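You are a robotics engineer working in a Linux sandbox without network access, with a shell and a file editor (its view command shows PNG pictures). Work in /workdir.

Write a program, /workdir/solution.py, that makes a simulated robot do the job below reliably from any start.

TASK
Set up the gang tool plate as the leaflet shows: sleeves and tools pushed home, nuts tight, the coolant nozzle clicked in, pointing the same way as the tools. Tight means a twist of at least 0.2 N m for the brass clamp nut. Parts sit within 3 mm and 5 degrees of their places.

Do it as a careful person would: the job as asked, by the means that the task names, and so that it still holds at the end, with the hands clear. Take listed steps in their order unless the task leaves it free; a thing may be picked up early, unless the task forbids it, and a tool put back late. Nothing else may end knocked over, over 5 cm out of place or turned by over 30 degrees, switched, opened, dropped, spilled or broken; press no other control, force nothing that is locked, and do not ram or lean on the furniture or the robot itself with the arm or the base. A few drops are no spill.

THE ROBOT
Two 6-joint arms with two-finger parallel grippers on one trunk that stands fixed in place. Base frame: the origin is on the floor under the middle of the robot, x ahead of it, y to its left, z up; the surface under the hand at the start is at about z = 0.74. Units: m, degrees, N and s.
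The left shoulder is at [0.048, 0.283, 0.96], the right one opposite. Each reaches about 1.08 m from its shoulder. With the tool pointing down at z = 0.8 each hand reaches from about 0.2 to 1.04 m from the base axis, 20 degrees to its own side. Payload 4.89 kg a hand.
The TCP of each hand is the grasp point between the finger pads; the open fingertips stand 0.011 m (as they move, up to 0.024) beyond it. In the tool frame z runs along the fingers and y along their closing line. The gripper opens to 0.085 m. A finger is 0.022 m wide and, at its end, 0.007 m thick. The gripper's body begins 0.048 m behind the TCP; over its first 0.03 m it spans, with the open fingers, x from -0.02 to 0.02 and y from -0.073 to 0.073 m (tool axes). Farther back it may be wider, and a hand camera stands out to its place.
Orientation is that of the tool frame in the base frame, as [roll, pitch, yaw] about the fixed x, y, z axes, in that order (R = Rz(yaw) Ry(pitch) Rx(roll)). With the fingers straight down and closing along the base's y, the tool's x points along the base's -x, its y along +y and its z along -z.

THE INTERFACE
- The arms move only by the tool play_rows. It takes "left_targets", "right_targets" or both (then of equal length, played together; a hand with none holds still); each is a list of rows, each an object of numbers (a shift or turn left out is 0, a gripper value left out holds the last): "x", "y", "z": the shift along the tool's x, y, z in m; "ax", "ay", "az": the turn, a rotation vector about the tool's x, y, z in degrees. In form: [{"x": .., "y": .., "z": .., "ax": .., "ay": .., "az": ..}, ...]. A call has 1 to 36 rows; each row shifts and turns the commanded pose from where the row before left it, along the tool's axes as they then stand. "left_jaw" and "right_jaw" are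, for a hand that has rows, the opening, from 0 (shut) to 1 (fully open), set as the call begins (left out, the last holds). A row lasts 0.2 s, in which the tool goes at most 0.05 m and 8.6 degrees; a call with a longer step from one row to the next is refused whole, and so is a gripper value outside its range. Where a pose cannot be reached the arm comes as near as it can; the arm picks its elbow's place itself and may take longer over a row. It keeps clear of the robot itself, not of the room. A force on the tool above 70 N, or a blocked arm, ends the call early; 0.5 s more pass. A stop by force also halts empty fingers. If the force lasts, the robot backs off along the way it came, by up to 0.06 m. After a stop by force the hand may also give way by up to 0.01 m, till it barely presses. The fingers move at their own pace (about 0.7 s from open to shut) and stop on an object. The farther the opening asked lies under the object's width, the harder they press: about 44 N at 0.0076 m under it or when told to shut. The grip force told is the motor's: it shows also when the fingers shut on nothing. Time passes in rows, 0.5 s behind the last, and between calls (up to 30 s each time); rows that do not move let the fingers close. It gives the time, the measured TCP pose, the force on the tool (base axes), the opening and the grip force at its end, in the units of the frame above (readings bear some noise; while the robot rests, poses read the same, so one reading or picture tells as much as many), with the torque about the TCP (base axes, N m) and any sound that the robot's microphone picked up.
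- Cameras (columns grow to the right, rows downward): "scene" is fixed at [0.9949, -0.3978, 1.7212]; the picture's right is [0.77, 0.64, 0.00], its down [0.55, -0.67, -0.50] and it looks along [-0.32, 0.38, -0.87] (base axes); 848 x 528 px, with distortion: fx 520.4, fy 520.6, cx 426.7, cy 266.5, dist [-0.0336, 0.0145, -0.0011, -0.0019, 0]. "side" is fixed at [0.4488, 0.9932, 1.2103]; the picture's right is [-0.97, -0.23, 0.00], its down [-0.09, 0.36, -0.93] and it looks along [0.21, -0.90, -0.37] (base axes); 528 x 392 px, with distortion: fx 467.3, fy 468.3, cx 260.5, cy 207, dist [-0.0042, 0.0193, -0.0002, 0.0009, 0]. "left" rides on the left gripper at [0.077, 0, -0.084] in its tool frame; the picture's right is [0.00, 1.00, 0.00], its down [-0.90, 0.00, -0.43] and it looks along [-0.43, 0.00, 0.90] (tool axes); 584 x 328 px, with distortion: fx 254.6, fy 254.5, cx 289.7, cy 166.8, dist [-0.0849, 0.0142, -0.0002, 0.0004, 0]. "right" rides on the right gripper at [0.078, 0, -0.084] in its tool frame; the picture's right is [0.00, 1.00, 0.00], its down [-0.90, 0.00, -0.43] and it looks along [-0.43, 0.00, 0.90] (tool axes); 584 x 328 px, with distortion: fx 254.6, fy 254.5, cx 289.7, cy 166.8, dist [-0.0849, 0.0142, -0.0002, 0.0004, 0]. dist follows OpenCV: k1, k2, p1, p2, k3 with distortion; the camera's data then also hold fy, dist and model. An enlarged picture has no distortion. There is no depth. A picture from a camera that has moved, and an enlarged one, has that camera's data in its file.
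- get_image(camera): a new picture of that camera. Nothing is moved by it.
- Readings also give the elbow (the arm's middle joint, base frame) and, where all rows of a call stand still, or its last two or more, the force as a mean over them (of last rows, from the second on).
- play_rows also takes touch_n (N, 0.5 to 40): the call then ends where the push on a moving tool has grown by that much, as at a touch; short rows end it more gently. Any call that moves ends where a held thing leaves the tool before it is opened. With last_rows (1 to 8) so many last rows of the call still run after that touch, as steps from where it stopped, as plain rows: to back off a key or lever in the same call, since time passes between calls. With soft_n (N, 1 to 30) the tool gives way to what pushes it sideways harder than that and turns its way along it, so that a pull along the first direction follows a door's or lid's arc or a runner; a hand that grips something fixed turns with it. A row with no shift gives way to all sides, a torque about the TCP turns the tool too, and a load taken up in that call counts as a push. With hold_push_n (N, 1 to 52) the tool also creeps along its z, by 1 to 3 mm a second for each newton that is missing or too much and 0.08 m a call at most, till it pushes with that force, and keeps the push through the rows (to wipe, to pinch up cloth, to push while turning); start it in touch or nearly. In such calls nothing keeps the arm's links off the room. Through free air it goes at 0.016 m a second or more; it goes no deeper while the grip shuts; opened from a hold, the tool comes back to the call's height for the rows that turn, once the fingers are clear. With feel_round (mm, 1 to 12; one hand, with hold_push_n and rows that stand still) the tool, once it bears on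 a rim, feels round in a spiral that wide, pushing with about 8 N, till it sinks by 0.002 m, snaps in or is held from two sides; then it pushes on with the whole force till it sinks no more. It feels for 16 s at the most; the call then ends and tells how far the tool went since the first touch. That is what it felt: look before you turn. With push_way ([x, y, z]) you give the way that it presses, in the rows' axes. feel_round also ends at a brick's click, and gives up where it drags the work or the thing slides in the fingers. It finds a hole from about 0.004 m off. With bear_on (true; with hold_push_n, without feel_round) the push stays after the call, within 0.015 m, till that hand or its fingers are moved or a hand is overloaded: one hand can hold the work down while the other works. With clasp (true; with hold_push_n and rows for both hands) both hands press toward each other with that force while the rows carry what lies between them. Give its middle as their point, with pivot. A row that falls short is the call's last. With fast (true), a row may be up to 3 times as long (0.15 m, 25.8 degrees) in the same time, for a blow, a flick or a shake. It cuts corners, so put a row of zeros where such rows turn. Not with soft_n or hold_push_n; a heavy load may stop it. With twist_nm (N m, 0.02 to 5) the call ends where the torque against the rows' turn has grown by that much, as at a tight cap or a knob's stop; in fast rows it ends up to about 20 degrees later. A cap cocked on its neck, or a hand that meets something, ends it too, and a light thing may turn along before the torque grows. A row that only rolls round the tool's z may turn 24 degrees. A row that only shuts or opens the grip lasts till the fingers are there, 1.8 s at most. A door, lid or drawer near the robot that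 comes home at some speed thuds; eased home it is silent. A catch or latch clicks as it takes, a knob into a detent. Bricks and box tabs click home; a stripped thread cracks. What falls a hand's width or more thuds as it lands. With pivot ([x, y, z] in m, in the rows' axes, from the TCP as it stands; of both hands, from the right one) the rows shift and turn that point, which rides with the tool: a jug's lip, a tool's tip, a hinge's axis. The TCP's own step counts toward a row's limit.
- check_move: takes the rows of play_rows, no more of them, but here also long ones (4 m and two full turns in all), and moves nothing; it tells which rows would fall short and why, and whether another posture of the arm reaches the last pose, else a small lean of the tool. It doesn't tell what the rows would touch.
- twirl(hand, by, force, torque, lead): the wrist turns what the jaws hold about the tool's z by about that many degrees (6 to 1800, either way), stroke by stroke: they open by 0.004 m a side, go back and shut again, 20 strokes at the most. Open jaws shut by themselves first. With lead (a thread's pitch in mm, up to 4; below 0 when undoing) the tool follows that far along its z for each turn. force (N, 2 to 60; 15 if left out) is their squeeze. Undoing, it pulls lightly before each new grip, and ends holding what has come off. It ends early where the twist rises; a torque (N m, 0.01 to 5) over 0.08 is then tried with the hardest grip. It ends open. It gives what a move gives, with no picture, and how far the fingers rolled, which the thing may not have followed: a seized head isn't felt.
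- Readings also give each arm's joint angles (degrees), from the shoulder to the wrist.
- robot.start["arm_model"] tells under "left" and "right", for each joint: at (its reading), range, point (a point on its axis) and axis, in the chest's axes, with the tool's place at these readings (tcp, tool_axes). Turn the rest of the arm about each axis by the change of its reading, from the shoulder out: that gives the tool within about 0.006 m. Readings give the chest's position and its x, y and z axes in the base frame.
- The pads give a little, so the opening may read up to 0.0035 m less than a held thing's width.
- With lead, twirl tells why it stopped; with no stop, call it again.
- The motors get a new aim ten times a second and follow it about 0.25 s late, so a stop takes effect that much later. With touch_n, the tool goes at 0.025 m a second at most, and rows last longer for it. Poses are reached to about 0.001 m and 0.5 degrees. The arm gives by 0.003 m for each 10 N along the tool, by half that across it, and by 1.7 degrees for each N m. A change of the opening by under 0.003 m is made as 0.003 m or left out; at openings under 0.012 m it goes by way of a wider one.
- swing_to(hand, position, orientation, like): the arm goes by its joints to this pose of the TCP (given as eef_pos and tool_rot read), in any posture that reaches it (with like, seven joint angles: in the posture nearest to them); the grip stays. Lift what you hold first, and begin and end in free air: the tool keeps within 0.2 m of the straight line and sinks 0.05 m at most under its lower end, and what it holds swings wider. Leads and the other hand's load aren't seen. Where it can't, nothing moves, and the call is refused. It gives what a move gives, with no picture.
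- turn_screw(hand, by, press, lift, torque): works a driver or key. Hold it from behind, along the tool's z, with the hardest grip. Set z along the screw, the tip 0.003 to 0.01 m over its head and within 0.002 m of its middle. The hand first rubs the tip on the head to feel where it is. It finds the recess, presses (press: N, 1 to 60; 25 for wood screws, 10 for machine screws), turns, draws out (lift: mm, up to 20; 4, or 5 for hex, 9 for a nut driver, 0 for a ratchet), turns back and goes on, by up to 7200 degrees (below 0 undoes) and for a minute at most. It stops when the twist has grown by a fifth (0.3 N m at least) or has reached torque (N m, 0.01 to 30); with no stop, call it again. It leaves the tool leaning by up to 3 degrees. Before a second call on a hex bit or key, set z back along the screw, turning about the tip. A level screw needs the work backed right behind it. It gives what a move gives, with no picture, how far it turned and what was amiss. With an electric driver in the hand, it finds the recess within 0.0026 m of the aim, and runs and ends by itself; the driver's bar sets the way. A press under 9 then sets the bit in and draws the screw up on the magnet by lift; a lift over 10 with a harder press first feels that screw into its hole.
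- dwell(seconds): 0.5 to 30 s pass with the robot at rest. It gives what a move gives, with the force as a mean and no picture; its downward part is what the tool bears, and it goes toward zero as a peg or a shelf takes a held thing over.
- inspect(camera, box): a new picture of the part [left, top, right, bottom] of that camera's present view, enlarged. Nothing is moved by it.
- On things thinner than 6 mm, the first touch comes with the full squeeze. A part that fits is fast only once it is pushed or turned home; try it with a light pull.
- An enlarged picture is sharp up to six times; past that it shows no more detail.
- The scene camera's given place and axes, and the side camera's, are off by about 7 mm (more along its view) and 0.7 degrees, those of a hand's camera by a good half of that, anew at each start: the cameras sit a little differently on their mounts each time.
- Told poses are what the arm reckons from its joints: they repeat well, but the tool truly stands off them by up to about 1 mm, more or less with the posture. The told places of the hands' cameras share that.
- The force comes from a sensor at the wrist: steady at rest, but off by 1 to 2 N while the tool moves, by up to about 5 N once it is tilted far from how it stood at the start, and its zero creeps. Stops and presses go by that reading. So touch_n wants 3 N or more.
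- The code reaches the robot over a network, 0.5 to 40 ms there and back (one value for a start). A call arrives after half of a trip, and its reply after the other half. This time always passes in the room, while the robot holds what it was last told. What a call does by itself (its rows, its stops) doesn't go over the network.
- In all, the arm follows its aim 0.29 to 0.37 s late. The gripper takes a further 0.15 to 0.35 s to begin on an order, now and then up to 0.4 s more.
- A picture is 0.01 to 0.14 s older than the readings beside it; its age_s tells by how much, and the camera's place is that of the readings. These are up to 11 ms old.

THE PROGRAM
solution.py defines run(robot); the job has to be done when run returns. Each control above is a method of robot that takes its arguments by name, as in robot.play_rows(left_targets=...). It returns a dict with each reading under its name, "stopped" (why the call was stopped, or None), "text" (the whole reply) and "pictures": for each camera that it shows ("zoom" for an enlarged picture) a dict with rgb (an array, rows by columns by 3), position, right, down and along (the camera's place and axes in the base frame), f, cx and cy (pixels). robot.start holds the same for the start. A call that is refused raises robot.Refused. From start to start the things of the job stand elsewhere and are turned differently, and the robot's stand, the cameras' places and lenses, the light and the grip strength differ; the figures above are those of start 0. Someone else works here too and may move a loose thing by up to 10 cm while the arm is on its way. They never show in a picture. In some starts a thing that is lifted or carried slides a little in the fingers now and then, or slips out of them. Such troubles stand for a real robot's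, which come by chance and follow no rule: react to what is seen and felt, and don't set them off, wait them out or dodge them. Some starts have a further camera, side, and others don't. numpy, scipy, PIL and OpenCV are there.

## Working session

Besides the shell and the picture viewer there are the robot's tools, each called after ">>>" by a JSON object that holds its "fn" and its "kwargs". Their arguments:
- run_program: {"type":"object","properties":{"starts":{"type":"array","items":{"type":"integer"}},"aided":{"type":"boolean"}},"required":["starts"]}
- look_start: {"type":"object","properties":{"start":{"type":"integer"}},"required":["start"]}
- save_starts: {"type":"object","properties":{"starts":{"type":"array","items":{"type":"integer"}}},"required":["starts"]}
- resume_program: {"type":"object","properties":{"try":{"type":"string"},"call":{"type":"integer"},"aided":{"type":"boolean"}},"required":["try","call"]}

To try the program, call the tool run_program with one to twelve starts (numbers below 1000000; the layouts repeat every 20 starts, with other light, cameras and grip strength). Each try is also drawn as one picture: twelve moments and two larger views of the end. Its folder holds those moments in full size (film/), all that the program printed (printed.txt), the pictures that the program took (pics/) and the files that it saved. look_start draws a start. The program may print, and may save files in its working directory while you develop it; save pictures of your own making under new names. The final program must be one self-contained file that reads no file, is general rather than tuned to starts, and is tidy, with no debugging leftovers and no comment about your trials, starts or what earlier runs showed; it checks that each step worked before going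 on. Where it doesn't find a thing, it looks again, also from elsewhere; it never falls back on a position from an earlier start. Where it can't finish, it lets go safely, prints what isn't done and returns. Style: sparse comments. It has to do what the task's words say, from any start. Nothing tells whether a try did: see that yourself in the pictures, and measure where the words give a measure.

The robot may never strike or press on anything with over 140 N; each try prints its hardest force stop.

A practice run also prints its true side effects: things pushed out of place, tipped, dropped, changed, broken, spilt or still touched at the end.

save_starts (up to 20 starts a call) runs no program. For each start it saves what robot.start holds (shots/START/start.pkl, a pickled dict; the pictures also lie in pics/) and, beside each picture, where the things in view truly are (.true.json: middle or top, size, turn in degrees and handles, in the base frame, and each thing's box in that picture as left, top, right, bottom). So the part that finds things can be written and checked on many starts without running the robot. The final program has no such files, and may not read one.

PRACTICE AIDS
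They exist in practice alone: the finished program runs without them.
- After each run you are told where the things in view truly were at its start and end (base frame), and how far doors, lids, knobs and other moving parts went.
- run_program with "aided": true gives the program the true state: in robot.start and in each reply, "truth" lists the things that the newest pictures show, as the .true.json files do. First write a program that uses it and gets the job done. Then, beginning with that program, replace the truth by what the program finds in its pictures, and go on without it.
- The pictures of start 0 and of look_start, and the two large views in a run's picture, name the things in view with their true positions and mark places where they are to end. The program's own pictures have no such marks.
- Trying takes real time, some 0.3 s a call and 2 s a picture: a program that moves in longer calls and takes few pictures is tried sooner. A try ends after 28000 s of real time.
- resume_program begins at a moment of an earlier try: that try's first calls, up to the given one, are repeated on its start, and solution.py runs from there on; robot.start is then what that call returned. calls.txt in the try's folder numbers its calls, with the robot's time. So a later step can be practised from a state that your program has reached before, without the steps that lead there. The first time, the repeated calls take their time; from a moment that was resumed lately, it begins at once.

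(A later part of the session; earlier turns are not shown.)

```bash
cd /workdir && cat src/c_arm.py && cat dev/ed.py dev/S.sh dev/hook.py
```

```text
# ---------------------------------------------------------------- arms

def posture(side, T):
    """The arm's heading, wrist roll, stretch (m short of straight) and wrist points; None if out of reach."""
    base = np.array([0.06, 0.42 * side, 0.96])
    wrist = T[:3, 3] - 0.242 * T[:3, 2]
    d = wrist - base
    radius = np.hypot(d[0], d[1])
    if radius < 0.28:
        return None
    way = heading(d) + side * np.degrees(np.arcsin(0.134 / radius))
    across = level(way + 90)
    link = np.cross(T[:3, 2], across)
    if np.linalg.norm(link) < 0.45:
        return None
    link = unit(link)
    inner = wrist - 0.1 * link
    housing = inner + 0.134 * side * across
    spare = 0.817 - np.linalg.norm(housing - base)
    roll = np.degrees(np.arctan2(np.cross(-link, T[:3, 0]) @ -T[:3, 2], -link @ T[:3, 0]))
    if spare < 0.003 or abs(roll) > 171:
        return None
    return way, roll, spare, np.array([wrist, inner, housing])


class Arm:
    def __init__(self, rig, name):
        self.rig, self.name, self.side = rig, name, 1 if name == "left" else -1
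        self.aim = self.pose
        self.correction = np.eye(4)
        self.tare = np.zeros(3)             # the force that is read in free air
        self.kind = self.hold = None        # what the hand holds, and how
        picture = rig.robot.start["pictures"][name]
        self.lens = View(picture)
        self.mount = inv(self.pose) @ self.lens.told

    def reading(self, key):
        return self.rig.last[f"{self.name}_{key}"]

    @property
    def pose(self):
        R = Rotation.from_euler("xyz", self.reading("tool_rot"), degrees=True).as_matrix()
        return pose(self.reading("eef_pos"), R)

    @property
    def width(self):
        return float(np.clip(self.reading("grip_width"), 0, 0.086))

    @property
    def force(self):
        return np.array(self.reading("force"), float)

    @property
    def holding(self):
        return self.hold is not None and -0.005 < self.width - self.hold.width < 0.003

    @property
    def held(self):
        return self.pose @ self.hold.G

    def reaches(self, T):
        return posture(self.side, T) is not None

    def route(self, A, B, speed=0.04, spin=8.0):
        """Poses from A to B, turning the way that the wrist allows."""
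        ends = posture(self.side, A), posture(self.side, B)
        yaw = rotvec(B[:3, :3] @ A[:3, :3].T)[2]
        if None not in ends:
            yaw = ends[1][0] + ends[1][1] - ends[0][0] - ends[0][1]
        rest = rotvec(A[:3, :3].T @ turn(Z, -yaw) @ B[:3, :3])
        whole = np.linalg.norm(A[:3, :3].T @ Z * yaw + rest)
        if np.linalg.norm(rest) > 5:
            whole = abs(yaw) + np.linalg.norm(rest)
        n = int(max(1, np.ceil(np.linalg.norm(B[:3, 3] - A[:3, 3]) / speed), np.ceil(whole / spin)))
        return [pose(A[:3, 3] + t * (B[:3, 3] - A[:3, 3]),
                     turn(Z, t * yaw) @ A[:3, :3] @ turn(rest, t * np.linalg.norm(rest)))
                for t in np.arange(1, n + 1) / n]

    def play(self, poses, jaw=None, **options):
        """Plays the poses as rows; gives the reason if the call was stopped."""
        if jaw is not None:
            options[f"{self.name}_jaw"] = float(np.clip(jaw / OPEN, 0, 1))
        for first in range(0, len(poses), 36):
            path = [self.aim] + poses[first:first + 36]
            steps = [inv(A) @ B for A, B in zip(path, path[1:])]
            rows = [dict(zip(("x", "y", "z", "ax", "ay", "az"), np.r_[T[:3, 3], rotvec(T[:3, :3])].round(7).tolist()))
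                    for T in steps]
            stopped = self.rig.call("play_rows", **{f"{self.name}_targets": rows}, **options)["stopped"]
            self.aim = path[-1]
            if stopped:
                self.aim, row = self.pose, re.search(r"row (\d+).*on the row's line", stopped)
                if row and int(row[1]) < len(path):
                    A, B = path[int(row[1]) - 1:int(row[1]) + 1]
                    way = unit(B[:3, 3] - A[:3, 3])
                    if np.linalg.norm(difference(A, B)[3:]) < 0.005:
                        self.aim = shifted(B, way * ((self.aim[:3, 3] - B[:3, 3]) @ way))
                return stopped
        return None

    def astray(self, T):
        error = difference(self.pose, T)
        return np.linalg.norm(error[:3]) > 0.004 or np.linalg.norm(error[3:]) > 0.02

    def resync(self):
        self.aim = self.pose

    def move(self, *stations, speed=0.04, spin=8.0, **options):
        poses = [self.aim]
        for T in stations:
            if not np.allclose(T, poses[-1], atol=1e-6):
                poses += poses[-1:] * (len(poses) > 1) + self.route(poses[-1], T, speed, spin)
        return self.play(poses[1:] or poses, **options)

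    def shift(self, d, **options):
        return self.move(shifted(self.aim, d), **options)

    def grip(self, width):
        self.play([self.aim], jaw=width)

    def settle(self, point, target, approach, tolerance=0.00025):
        """Brings a point of the tool's frame onto target; small errors need a run-up along approach."""
        for _ in range(3):
            error = target - apply(self.pose, point)
            if np.linalg.norm(error - approach * (error @ approach)) < tolerance and abs(error @ approach) < 0.001:
                return
            goal = shifted(self.aim, error)
            if self.play([shifted(goal, -0.004 * approach), shifted(goal, -0.002 * approach), goal]):
                raise Trouble("the hand was stopped while lining up")

    def view(self, around=None):
        """A picture from the hand's camera, enlarged to the given points if there are any."""
        if around is None:
            picture = self.rig.robot.get_image(camera=self.name)["pictures"][self.name]
        else:
            self.lens.T = self.pose @ self.mount
            uv, size = self.lens.project(around), self.lens.size
            r2 = np.minimum((((uv - self.lens.centre) / self.lens.f) ** 2).sum(1, keepdims=True), 2.0)
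            uv = np.clip(self.lens.centre + (uv - self.lens.centre) * (1 - 0.075 * r2), 0, size)
            share = np.clip(((np.ptp(uv, axis=0) + 24) / size).max(), 0.2, 1.0)
            corner = np.clip((uv.min(0) + uv.max(0) - share * size) / 2, 0, size * (1 - share))
            box = np.round(np.r_[corner, corner + share * size]).astype(int).tolist()
            picture = self.rig.robot.inspect(camera=self.name, box=box)["pictures"]["zoom"]
        return View(picture, self.correction, self.pose, self.width)


class Rig:
    def __init__(self, robot):
        self.robot, self.last, self.clicked = robot, robot.start, False
        self.left, self.right = Arm(self, "left"), Arm(self, "right")
        self.arms = [self.left, self.right]

    def call(self, control, **arguments):
        try:
            self.last = getattr(self.robot, control)(**arguments)
        except self.robot.Refused as refusal:
            raise Trouble(f"{control} was refused: {refusal}") from None
        self.clicked |= any(word in self.last["text"] for word in ("snap", "click"))
        return self.last
class Ed:
    def __init__(s,p): s.p='/workdir/src/'+p; s.s=open(s.p).read()
    def rep(s,a,b):
        assert s.s.count(a)==1,(s.s.count(a),a); s.s=s.s.replace(a,b); return s
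    def span(s,a,b,new):
        assert s.s.count(a)==1,(s.s.count(a),a); i=s.s.index(a); j=s.s.index(b,i+1) if b else len(s.s); s.s=s.s[:i]+new+s.s[j:]; return s
    def save(s): open(s.p,'w').write(s.s)
# S RUN [c0 c1]: compact log, pokes folded
S(){ python - "$@" <<'P'
import sys,re
a,b=(int(sys.argv[2]),int(sys.argv[3])) if len(sys.argv)>2 else (0,1e9); pk=[]
for l in open(f'/workdir/runs/{sys.argv[1]}/log.txt'):
    m=re.match(r'([\d,]*) +c(\d+) t\d+ (\w+) (.*)',l)
    if not m or not a<=int(m[2])<=b: continue
    t=re.sub(r"\('(\w+)', (\d)\)",r'\1\2',m[4]); t=re.sub(r'-0\.(?=[ \]])','0',t); t=re.sub(r'\.(?=[ \]])','',t); t=re.sub(r' +',' ',t).replace('[ ','[').replace(' ]',']')
    if m[3]=='poke':
        x=re.findall(r'-?\d+\.?\d*(?:e-?\d+)?',t.split(' ',1)[1]); pk.append('%.1f,%.1f:%.1f'%(float(x[0]),float(x[1]),float(x[3]))); continue
    if pk: print('  pokes',' '.join(pk)); pk=[]
    if m[3]=='plate' and float(t.split()[0])>.6 and len(sys.argv)<5: continue
    if m[3] in('reach_in',) and len(sys.argv)<5 and abs(float(t.split()[0]))<.002: continue
    print(m[1][:3],'c'+m[2],m[3],t[:120])
if pk: print('  pokes',' '.join(pk))
P
}


import pickle, os, time as _time
DBG={'n':0,'job':None,'t0':_time.time()}
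LOGF=open('log.txt','w')
def fmt(T): return str(np.round(T[:3,3]*1e3,1))+str(np.round(Rotation.from_matrix(T[:3,:3]).as_euler('xyz',degrees=True),1))
np.set_printoptions(suppress=True,linewidth=200)
def save_view(view,tag='v',**k):
    DBG['n']+=1; name='%03d_%s'%(DBG['n'],tag)
    d={k:v for k,v in view.__dict__.items() if k not in('smooth','screen','blurs','own_hand','masks','bare')}
    d['rgb']=cv2.imencode('.png',d['rgb'])[1]; d['extra']=k
    pickle.dump(d,open(name+'.pkl','wb'))
    return name[:3]
def _txt(a):
    if isinstance(a,Part): return f'{a.kind}{fmt(a.T)}{"C" if a.cradled else a.floor}{"A"*a.askew}'
    if isinstance(a,np.ndarray):
        if a.shape==(4,4): return fmt(a)
        if a.shape==(6,): return str(np.round(a[:3]*1e3,1))+str(np.round(np.degrees(a[3:]),1))
        return str(a.round(3))
    if isinstance(a,(float,np.floating)): return '%.3g'%a
    return str(a).replace('\n',' / ')
def _state(job):
    b=job.bench
    return dict(bench=dict(b.__dict__,loose=[(p.kind,p.T,p.floor,p.cradled,p.askew) for p in b.loose],cradles=[(p.kind,p.T,p.floor,p.cradled) for p in b.cradles]),done=list(job.done),cal=[a.correction for a in job.rig.arms],
                aim=[a.aim for a in job.rig.arms],load=[(a.kind,a.hold and tuple(a.hold)) for a in job.rig.arms])
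def LOG(tag,*a,view=None,**k):
    job=DBG['job']; n='   '
    if tag=='survey':
        n=','.join(save_view(v,'wide') for v in a[1] if not hasattr(v,'saved') and not setattr(v,'saved',1)); a=(dict(job.missing()),job.bench.plate,*job.bench.easels)
    if view is not None:
        b=job.bench; k['scene']=dict(plate=b.plate,mounted=dict(b.mounted),loose=[(p.kind,p.T) for p in b.loose],held=[(x.kind,x.held) for x in job.rig.arms if x.hold is not None])
        k['args']=[(x.kind,x.T,x.floor,x.cradled) if isinstance(x,Part) else x for x in a]; n=save_view(view,tag,**k)
    if tag in('survey','pick','detour','plate_move','trouble','moved'): pickle.dump(_state(job),open('state_%d.pkl'%DBG['calls'],'wb'))
    print(n,'c%d t%.0f'%(DBG['calls'],job.rig.last['t']),tag,*[_txt(x) for x in a],file=LOGF,flush=True)
class _Count:
    def __init__(s,r): s._r=r; DBG['calls']=0
    def __getattr__(s,k):
        v=getattr(s._r,k)
        if k in('start','Refused'): return v
        def f(**kw):
            DBG['calls']+=1; return v(**kw)
        return f
import warnings; warnings.simplefilter('ignore')
def run(robot):
    robot=_Count(robot)
    if 'pictures' not in robot.start or 'left' not in robot.start['pictures'] or RESUME:
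        robot.start['pictures']={h:robot.get_image(camera=h)['pictures'][h] for h in ('left','right')}
    job=DBG['job']=Job(robot)
    if RESUME:
        S=pickle.load(open(RESUME,'rb')); job.bench.__dict__.update(S['bench']); job.bench.loose=[Part(*p) for p in job.bench.loose]; job.bench.cradles=[Part(*p) for p in job.bench.cradles]; job.done=set(S['done'])
        for a,c,m,l in zip(job.rig.arms,S['cal'],S['aim'],S['load']): a.correction=c; a.aim=m; a.kind=l[0]; a.hold=l[1] and Hold(*l[1])
        job.calibrate=lambda arm:None
    if ONLY:
        job.done={s for s in STEPS if s[0] not in ONLY}; rv=job.review; job.review=lambda steps:rv([s for s in steps if s[0] in ONLY])
    real_attempt=job.attempt
    def attempt(*a):
        if (_time.time()-DBG['t0']>LIMIT or sum(job.failures.values())>MAXFAIL) and not isinstance(a[0],Arm): job.failures[a[0]]+=99; print('dev limit'); return
        return real_attempt(*a)
    job.attempt=attempt
    try: job.run()
    finally: print('calls',DBG['calls'],'t',job.rig.last['t'],'real',round(_time.time()-DBG['t0']),'fail',{(f'{k[0][:3]}{k[1]}' if isinstance(k,tuple) and len(k)==2 else 'stage' if isinstance(k,tuple) else 'arm'):round(v,1) for k,v in job.failures.items() if v})
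RESUME=ONLY=None
LIMIT=9000
MAXFAIL=12
```

```bash
cd /workdir && sed -n 225,377p src/a_geom.py; cat dev/ask.py dev/remeas.py dev/held.py
```

```text
        """Points all over the surface."""
        cloud = []
        for F, half, is_round in self.solids:
            axes = [np.linspace(-1, 1, int(np.ceil(2 * h / step)) + 1) for h in half]
            G = np.stack(np.meshgrid(*axes), -1).reshape(-1, 3)
            G = G[abs(G).max(1) > 0.999]
            if is_round:
                G[:, :2] *= (abs(G[:, :2]).max(1) / (np.linalg.norm(G[:, :2], axis=1) + 1e-9))[:, None]
            cloud.append(apply(F, G * half))
        return np.vstack(cloud)


# Plate: x runs from T1 to the nozzle's port, the tools point along -y.
STUDS = [(-103 + 66 * i, -9) for i in range(4)]
PORT = (135, 12, 16)
PLATE = Shape().box((0, 0, 8), (310, 70, 16), 1.1, step=3).rim(PORT, Z, 8.4, 0.4, hole=True)
for _x, _y in STUDS:
    PLATE.rod((_x, _y, 16), (_x, _y, 69.5), 5.8).rim((_x, _y, 70.5), Z, 3.9).rod((_x, 11, 16), (_x, 11, 25), 5.8)

STUD_HOLE = (14, -9)
BORE = (-7, -20, 22)
HOLDER = Shape().box((0, 0, 20), (46, 40, 40), 0.8)
HOLDER.rim((*STUD_HOLE, 40), Z, 7.0, 0.5, hole=True).rim((*STUD_HOLE, 0), -Z, 7.0, 0.5, hole=True)
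HOLDER.rim((14, 11, 0), -Z, 7.0, 0.5, hole=True)
HOLDER.rim(BORE, -Y, 16.2, 0.5, hole=True).rim((-7, 20, 22), Y, 16.2, 0.5, hole=True)

# Sleeves and tools: the origin is at the shoulder, z is the way that they are pushed in.
SLEEVE = Shape().rod((0, 0, -12), (0, 0, 0), 24, (1.0, 1.0)).rod((0, 0, 0), (0, 0, 34), 15.8, (None, 1.2))
SLEEVE.rim((0, 0, -12), -Z, 10.0, 0.4, hole=True)


def tool_shape(*working_end):
    shape = Shape().rod((0, 0, -14), (0, 0, 0), 20, (1.0, 1.0)).rod((0, 0, 0), (0, 0, 30), 9.9, (None, 1.2))
    for start, end, d1, d2 in working_end:
        shape.rod((0, 0, -start), (0, 0, -end), d1, end_diameter=d2)
    return shape


TOOLS = {
    "red": tool_shape((14, 42, 8, 8), (42, 50, 14, 14)),
    "yellow": tool_shape((14, 36, 8, 8), (36, 42, 8, 3), (42, 47, 3, 3)),
    "blue": tool_shape((14, 67, 8, 8)),
    "green": tool_shape((14, 36, 8, 8), (36, 41, 15, 15), (41, 49, 15, 2)),
}
END_FOR_END = pose((0, 0, -0.014), turn(X, 180))
LEAFLET_ORDER = ("red", "yellow", "blue", "green")
BORED = ("sleeve", *TOOLS)          # these slide into a level bore

NUT = Shape().rod((0, 0, 5), (0, 0, 16), 24.8, (0.6, 1.0)).rod((0, 0, 0), (0, 0, 5), 14, (0.6, None))
NUT.rim((0, 0, 16), Z, 6.4, 0.8, hole=True).rim((0, 0, 0), -Z, 6.4, 0.8, hole=True)

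# Nozzle: the origin is under the brass body, z is up the body, the jet points along x.
JET = (49.2, 0, 74.6)
NOZZLE = Shape().rod((0, 0, 0), (0, 0, 30), 20, (0.6, 1.5)).rod((0, 0, 0), (0, 0, -9), 7.9, (None, 1.2))
NOZZLE.rod((0, 0, 30), (0, 0, 46), 9.6).rod((34, 0, 77.2), JET, 12.2, (None, 0.3), 4)
for _a, _b in (((0, 46), (3.5, 65)), ((3.5, 65), (13.5, 76)), ((13.5, 76), (34, 78))):
    NOZZLE.rod((_a[0], 0, _a[1]), (_b[0], 0, _b[1]), 13, outline=False)

SHAPES = {"plate": PLATE, "holder": HOLDER, "sleeve": SLEEVE, "nut": NUT, "nozzle": NOZZLE, **TOOLS}
CLOUDS = {kind: shape.points(0.005) for kind, shape in SHAPES.items()}
FINE_CLOUDS = {kind: shape.points(0.002) for kind, shape in SHAPES.items()}

# Easel: the origin is the middle of the leaflet's lower edge, x points behind it.
LEAFLET = Shape().box((75, 0, 148.5), (150, 426, 297))
for _a, _b, _n in (((213, 0), (213, 297), Y), ((-213, 0), (-213, 297), -Y),
                   ((-213, 0), (213, 0), -Z), ((-213, 297), (213, 297), Z)):
    LEAFLET.line((0, *_a), (0, *_b), -X, _n, step=6)
EASEL = Shape().add(LEAFLET, pose(R=turn(Y, 26)))


def seat(kind, station=0, holder=None):
    """Where a part ends up, in the plate's frame; holder is where that station's holder sits."""
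    if kind == "nozzle":
        return pose(np.array(PORT) * MM, turn(Z, -90))
    x, y = STUDS[station]
    if kind == "nut":
        return pose(np.array([x, y, 56]) * MM)
    if holder is None or kind == "holder":
        holder = pose(np.array([x - STUD_HOLE[0], y - STUD_HOLE[1], 16]) * MM)
    if kind == "holder":
        return holder
    sleeve = holder @ pose(np.array(BORE) * MM, turn(X, -90) @ turn(Z, 90))
    return sleeve if kind == "sleeve" else sleeve @ pose((0, 0, -0.012))


def lying(height, dip=0.0):
    return pose((0, 0, height), turn(Y, 90 + dip))


# The ways in which a part can lie on a level support, the usual one first.
RESTS = {
    "holder": [pose((0, 0, h), R) @ pose((0, 0, -0.02)) for R, h in (
        (np.eye(3), 0.02), (turn(X, 90), 0.02), (turn(X, -90), 0.02),
        (turn(Y, 90), 0.023), (turn(Y, -90), 0.023), (turn(Y, 180), 0.02))],
    "nut": [pose(), lying(0.0124), pose((0, 0, 0.016), turn(Y, 180))],
    "sleeve": [lying(0.0119, 6.9), pose((0, 0, 0.012)), pose((0, 0, 0.034), turn(Y, 180))],
    "nozzle": [lying(0.01) @ pose(R=turn(Z, roll)) for roll in (82, -82)],
    **{colour: [lying(0.01)] for colour in TOOLS},
}
CRADLE = lying(0.03)
BOARD = 0.01


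def cradle_cloud(*posts):
    """Points on the posts of a cradle, in the frame of the part that lies in it."""
    shape = Shape()
    for x, d in posts:
        shape.box((x, 0, 20 - d / 4), (6, d + 7, 20 - d / 2))
        for side in (-1, 1):
            shape.box((x, side * (d / 2 + 2), 30 - 0.3 * d), (6, 3, 0.4 * d))
    return apply(inv(CRADLE), shape.points(0.004))


POSTS = {"sleeve": cradle_cloud((-6, 24), (26, 16)), **dict.fromkeys(TOOLS, cradle_cloud((-29, 8), (-7, 20), (22.5, 10)))}


# ---------------------------------------------------------------- the hand's shape

OPEN = 0.085


def fingertip(width):
    """How far the fingertips stand beyond the TCP at this opening."""
    return 0.011 + np.sqrt(0.0575 ** 2 - (width / 2 - 0.0055) ** 2) - 0.044


def finger_shape(width):
    w, tip = width / MM / 2, fingertip(width) / MM
    shape = Shape()
    for s in (-1, 1):
        shape.box((0, s * (w + 3.5), tip - 20), (22, 7, 36)).box((0, s * (w + 3.5), tip - 2), (15, 7, 4))
        shape.box((0, s * (w + 10), tip - 23), (16, 7, 34))
        shape.box((0, s * (w + 17), tip - 49), (28, 34, 22))
    return shape


def hand_shape(width):
    shape = finger_shape(width).box((0, 0, -66), (40, 146, 36)).box((-45, 0, -106), (26, 40, 50))
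    return shape.rod((0, 0, -78), (0, 0, -200), 86).box((80, 0, -102), (44, 34, 44))


def pad_shape(width):
    """The finger pads' edges, for finding the camera's place on the hand."""
    w, tip = width / MM / 2, fingertip(width) / MM
    shape = Shape()
    for s in (-1, 1):
        y0, y1 = s * w, s * (w + 6.6)
        shape.line((-11, y0, tip - 7), (-11, y0, tip - 34), -X, -s * Y, step=1)
        shape.line((-5, y0, tip), (5, y0, tip), Z, -s * Y, step=1)
        shape.line((11, y1, tip - 7), (11, y1, tip - 30), X, s * Y, step=1)
        shape.line((11, y0 + s, tip), (11, y1 - s, tip), X, Z, 5.0, step=0.5)
        shape.line((11, y0 + 2.5 * s, tip - 37.5), (11, y1 - s, tip - 37.5), X, -Z, step=0.4)
    return shape
exec(open('/workdir/dev/st.py').read())
import time
# ask.py RUN st:n[:m],...  re-reads identify views with a disturbed bench (m: second view, default n-1)
ims=[];lab=[]
for spec in sys.argv[2].split(','):
    st,n,m=(list(map(int,spec.split(':')))+[None])[:3]; run=f'{sys.argv[1]}_start{st}'; v=lv(run,n); w=lv(run,m or n-1); a=v.extra['args']; sc=v.extra['scene']
    b=Bench(); b.plate=sc['plate']; b.mounted=sc['mounted']; b.disturbed=True
    first=sorted(glob.glob(f'/workdir/runs/{run}/state_*.pkl'),key=lambda s:int(s.split('_')[-1][:-4]))[0]
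    b.cradles=[p for p in state(first)[0].loose if p.cradled]
    kinds,at=(a[0],a[1]) if isinstance(a[0],list) else ([a[0]],v.extra['T'][:3,3])
    b.loose=[Part(k,T) for k,T in sc['loose'] if k not in kinds or np.linalg.norm(T[:3,3]-at)>0.03]
    t=time.time(); p,s=b.read(v,kinds,at,None,lambda:w)
    print(spec,p.kind,(p.middle*1e3).round(1),'yaw %.1f polar %.1f'%(heading(p.T[:3,2]),angle(p.T[:3,2],Z)),p.floor,'C'*p.cradled+'A'*p.askew,'%.2f'%s,'%.0fs'%(time.time()-t),'%.0fdeg'%angle(v.eye-at,w.eye-at))
    ims+=[overlay(u,[(p.shape,p.T)]) for u in (v,w)]; lab+=[spec,'']
tile(ims,4,'v/a.png',labels=lab,w=1600)
exec(open('/workdir/dev/sh.py').read())
import time,sys
def LOG(tag,*a,**k): print('   ',a[0],'%.2f'%a[1],a[2] and round(a[2],2),fmt(a[3]))
for run in sys.argv[2:]:
  for f in sorted(glob.glob(f'/workdir/runs/{run}*/*_measure.pkl')):
    v=load_view(f); x=v.extra; step=x['args'][0]
    if step[0]!=sys.argv[1]: continue
    e=Eyes.__new__(Eyes); e.bench=Bench(); e.bench.plate=x['scene']['plate']; e.bench.mounted=x['scene']['mounted']
    print(f[14:-12],end=''); t=time.time(); r=e.measure(v,step); 
exec(open('/workdir/dev/sh.py').read())
import re
def cands(view,kind,T,tool):
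    shape, frame = SHAPES[kind], tool[:3, :3]
    if kind != "holder": frame = np.stack([T[:3, 2], tool[:3, 1], np.cross(T[:3, 2], tool[:3, 1])], 1)
    roll = 3 if kind == "nozzle" else 0.05
    return fit([view], shape, T, (0.7, 0.2, 0.3, roll, 0.4, 0.3), frame, 0.0015)
D=collections.defaultdict(list)
for f in sorted(glob.glob(f'/workdir/runs/{sys.argv[1]}*/*_held.pkl')):
    v=load_view(f); k,T=v.extra['scene']['held'][0]; st=cands(v,k,T,v.tool); d=difference(inv(v.tool)@st[0],inv(v.tool)@T)
    D[k if k not in TOOLS else 'tool'].append([st[1],*d[:3]*1e3,np.degrees(d[4])])
    if st[1]<0.8:
        T2,s=fit_held(v,k,T,v.tool); d2=difference(inv(v.tool)@T2,inv(v.tool)@T)
        if s!=st[1] or s<.55: print(f[14:-9],k,'steady %.2f'%st[1],(d[:3]*1e3).round(1),'-> %.2f'%s,(d2[:3]*1e3).round(1),np.degrees(d2[4]).round(1))
for k,v in D.items():
    v=np.array(v); print(k,len(v),'score',np.percentile(v[:,0],[5,25,50,90]).round(2),'mean',v[:,1:].mean(0).round(2),'sd',v[:,1:].std(0).round(2))
```

```bash
cd /workdir && . dev/S.sh; S 026_start60 | grep -n "detour roll" | head -3; S 026_start60 | sed -n '/detour roll/,$p' | head -40; cat dev/st.py; sed -n '/^def fit(/,/^def [a-z_]*(/p' src/b_vision.py
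```

```text
256: c751 detour roll left [531.2 440.1 762.7][-180 -58 -114.2]
 c751 detour roll left [531.2 440.1 762.7][-180 -58 -114.2]
202 c754 identify ['nozzle'] [0.528 0.405 0.749] nozzle[573.8 364.4 750][-89.3 7.2 55.1]0.74 0.909
203 c758 near nozzle 0.779 [-0.1 0.1 0][0.2 0 -0.1]
 c765 closed nozzle 0.0112 [-0.4 0 1][0 0.2 0]
 c766 rolled None 0.0112 [-0.3 0.5 -1.9]
 c769 moved nozzle0 a part has been laid somewhere else
 c769 pick nozzle0 left 1.67
 c769 trouble nozzle0 no clear way for the left hand
204 c773 gone nozzle [553.9 336.6 750][89.5 9 -125]
205 c776 glance 23.2
206 c777 identify ['nozzle', 'blue'] [0.509 0.377 0.755] nozzle[558.6 351.6 750][-90.7 8 60.9]0.74 0.429
207 c782 glance 19.7
208 c783 identify ['nozzle', 'blue'] [0.514 0.382 0.755] nozzle[557.1 349.5 750][90.1 8 -126.5]0.74 0.497
209 c788 glance 19.7
210 c789 identify ['nozzle', 'blue'] [0.513 0.383 0.755] nozzle[557.5 349.4 756.8][105.7 -33.3 -134.3]0.74A 0.647
211 c810 survey {} [757.7 12.3 740][0 0 70.2] [894.9 140.7 740][0 0 0.3] [956.5 -791.3 740][0 0 2.3]
224 c812 measure nozzle0 0.14 0 [0 0 0][0 -0.2 -36.3]
 c812 trouble nozzle0 there is no way to get at a nozzle
225 c841 survey {} [757.7 12 740][0 0 70.2] [895.2 140.4 740][0 0 0.3] [956.2 -790.7 740][0 0 2.3]
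238 c843 measure nozzle0 0.15 0 [0 0 1][-0.2 0 -36.6]
 c843 trouble nozzle0 there is no way to get at a nozzle
240 c847 measure nozzle0 0.1 0 [0 0 1.5][0.1 0 -30.3]
 c847 trouble nozzle0 there is no way to get at a nozzle
242 c851 measure nozzle0 0.118 0 [0 0 1][0.1 0 -29.6]
 c851 trouble nozzle0 there is no way to get at a nozzle
243 c879 survey {} [757.7 12.6 740][0 0 70.2] [894.9 140.2 740][0 0 0.3] [956.3 -791 740][0 0 2.2]
256 c881 measure nozzle0 0.122 0 [0 0 0.5][-0.2 0 -36.6]
 c881 trouble nozzle0 there is no way to get at a nozzle
258 c885 measure nozzle0 0.103 0 [0 0 0][0.2 0.1 -29.9]
 c885 trouble nozzle0 there is no way to get at a nozzle
260 c889 measure nozzle0 0.0982 0 [0 0 0][0 -0.1 -30.3]
 c889 trouble nozzle0 there is no way to get at a nozzle
261 c918 survey {} [757.4 12.4 740][0 0 70.2] [894.9 139.7 740][0 0 0.3] [956.5 -791 740][0 0 2.2]
274 c921 measure nozzle0 0.108 0 [0 0 0][0.1 0.1 -30.1]
 c921 trouble nozzle0 there is no way to get at a nozzle
exec(open('/workdir/dev/sh.py').read())
def state(name):
    S=pickle.load(open(os.path.join('/workdir/runs',name),'rb')); b=Bench(); b.__dict__.update(S['bench']); b.loose=[Part(*p) for p in b.loose]; b.cradles=[Part(*p) for p in b.cradles]
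    arms=[]
    for n,m in zip(('left','right'),S['aim']):
        a=Arm.__new__(Arm); a.name=n; a.side=1 if n=='left' else -1; a.aim=m; a.kind=a.hold=None; arms.append(a)
    return b,Planner(b,arms),arms
def fit(views, shape, T, slack, frame=None, reach=0.003, screen=None, prior=None, own_hand=True):
    """Moves a shape onto the edges in the views; gives its pose and the share of edges that agree."""
    prior, K = T if prior is None else prior, stiffness(slack, frame)
    agree = total = 0.0
    for r in np.r_[np.geomspace(reach, 0.0005, 6), 0.0005, 0.0005]:
        H, b, agree, total = K.copy(), K @ difference(prior, T), 0.0, 0.0
        for view in views:
            P, g, offset, weight, a, n = edge_terms(view, shape, T, r, screen, own_hand)
            J = np.c_[g, np.cross(P - T[:3, 3], g)]
            H += J.T @ (J * weight[:, None])
            b += J.T @ (offset * weight)
            agree, total = agree + a, total + n
        T = nudged(T, np.linalg.solve(H, b))
    return T, agree / max(total, 15)


def grid(*spans):
```

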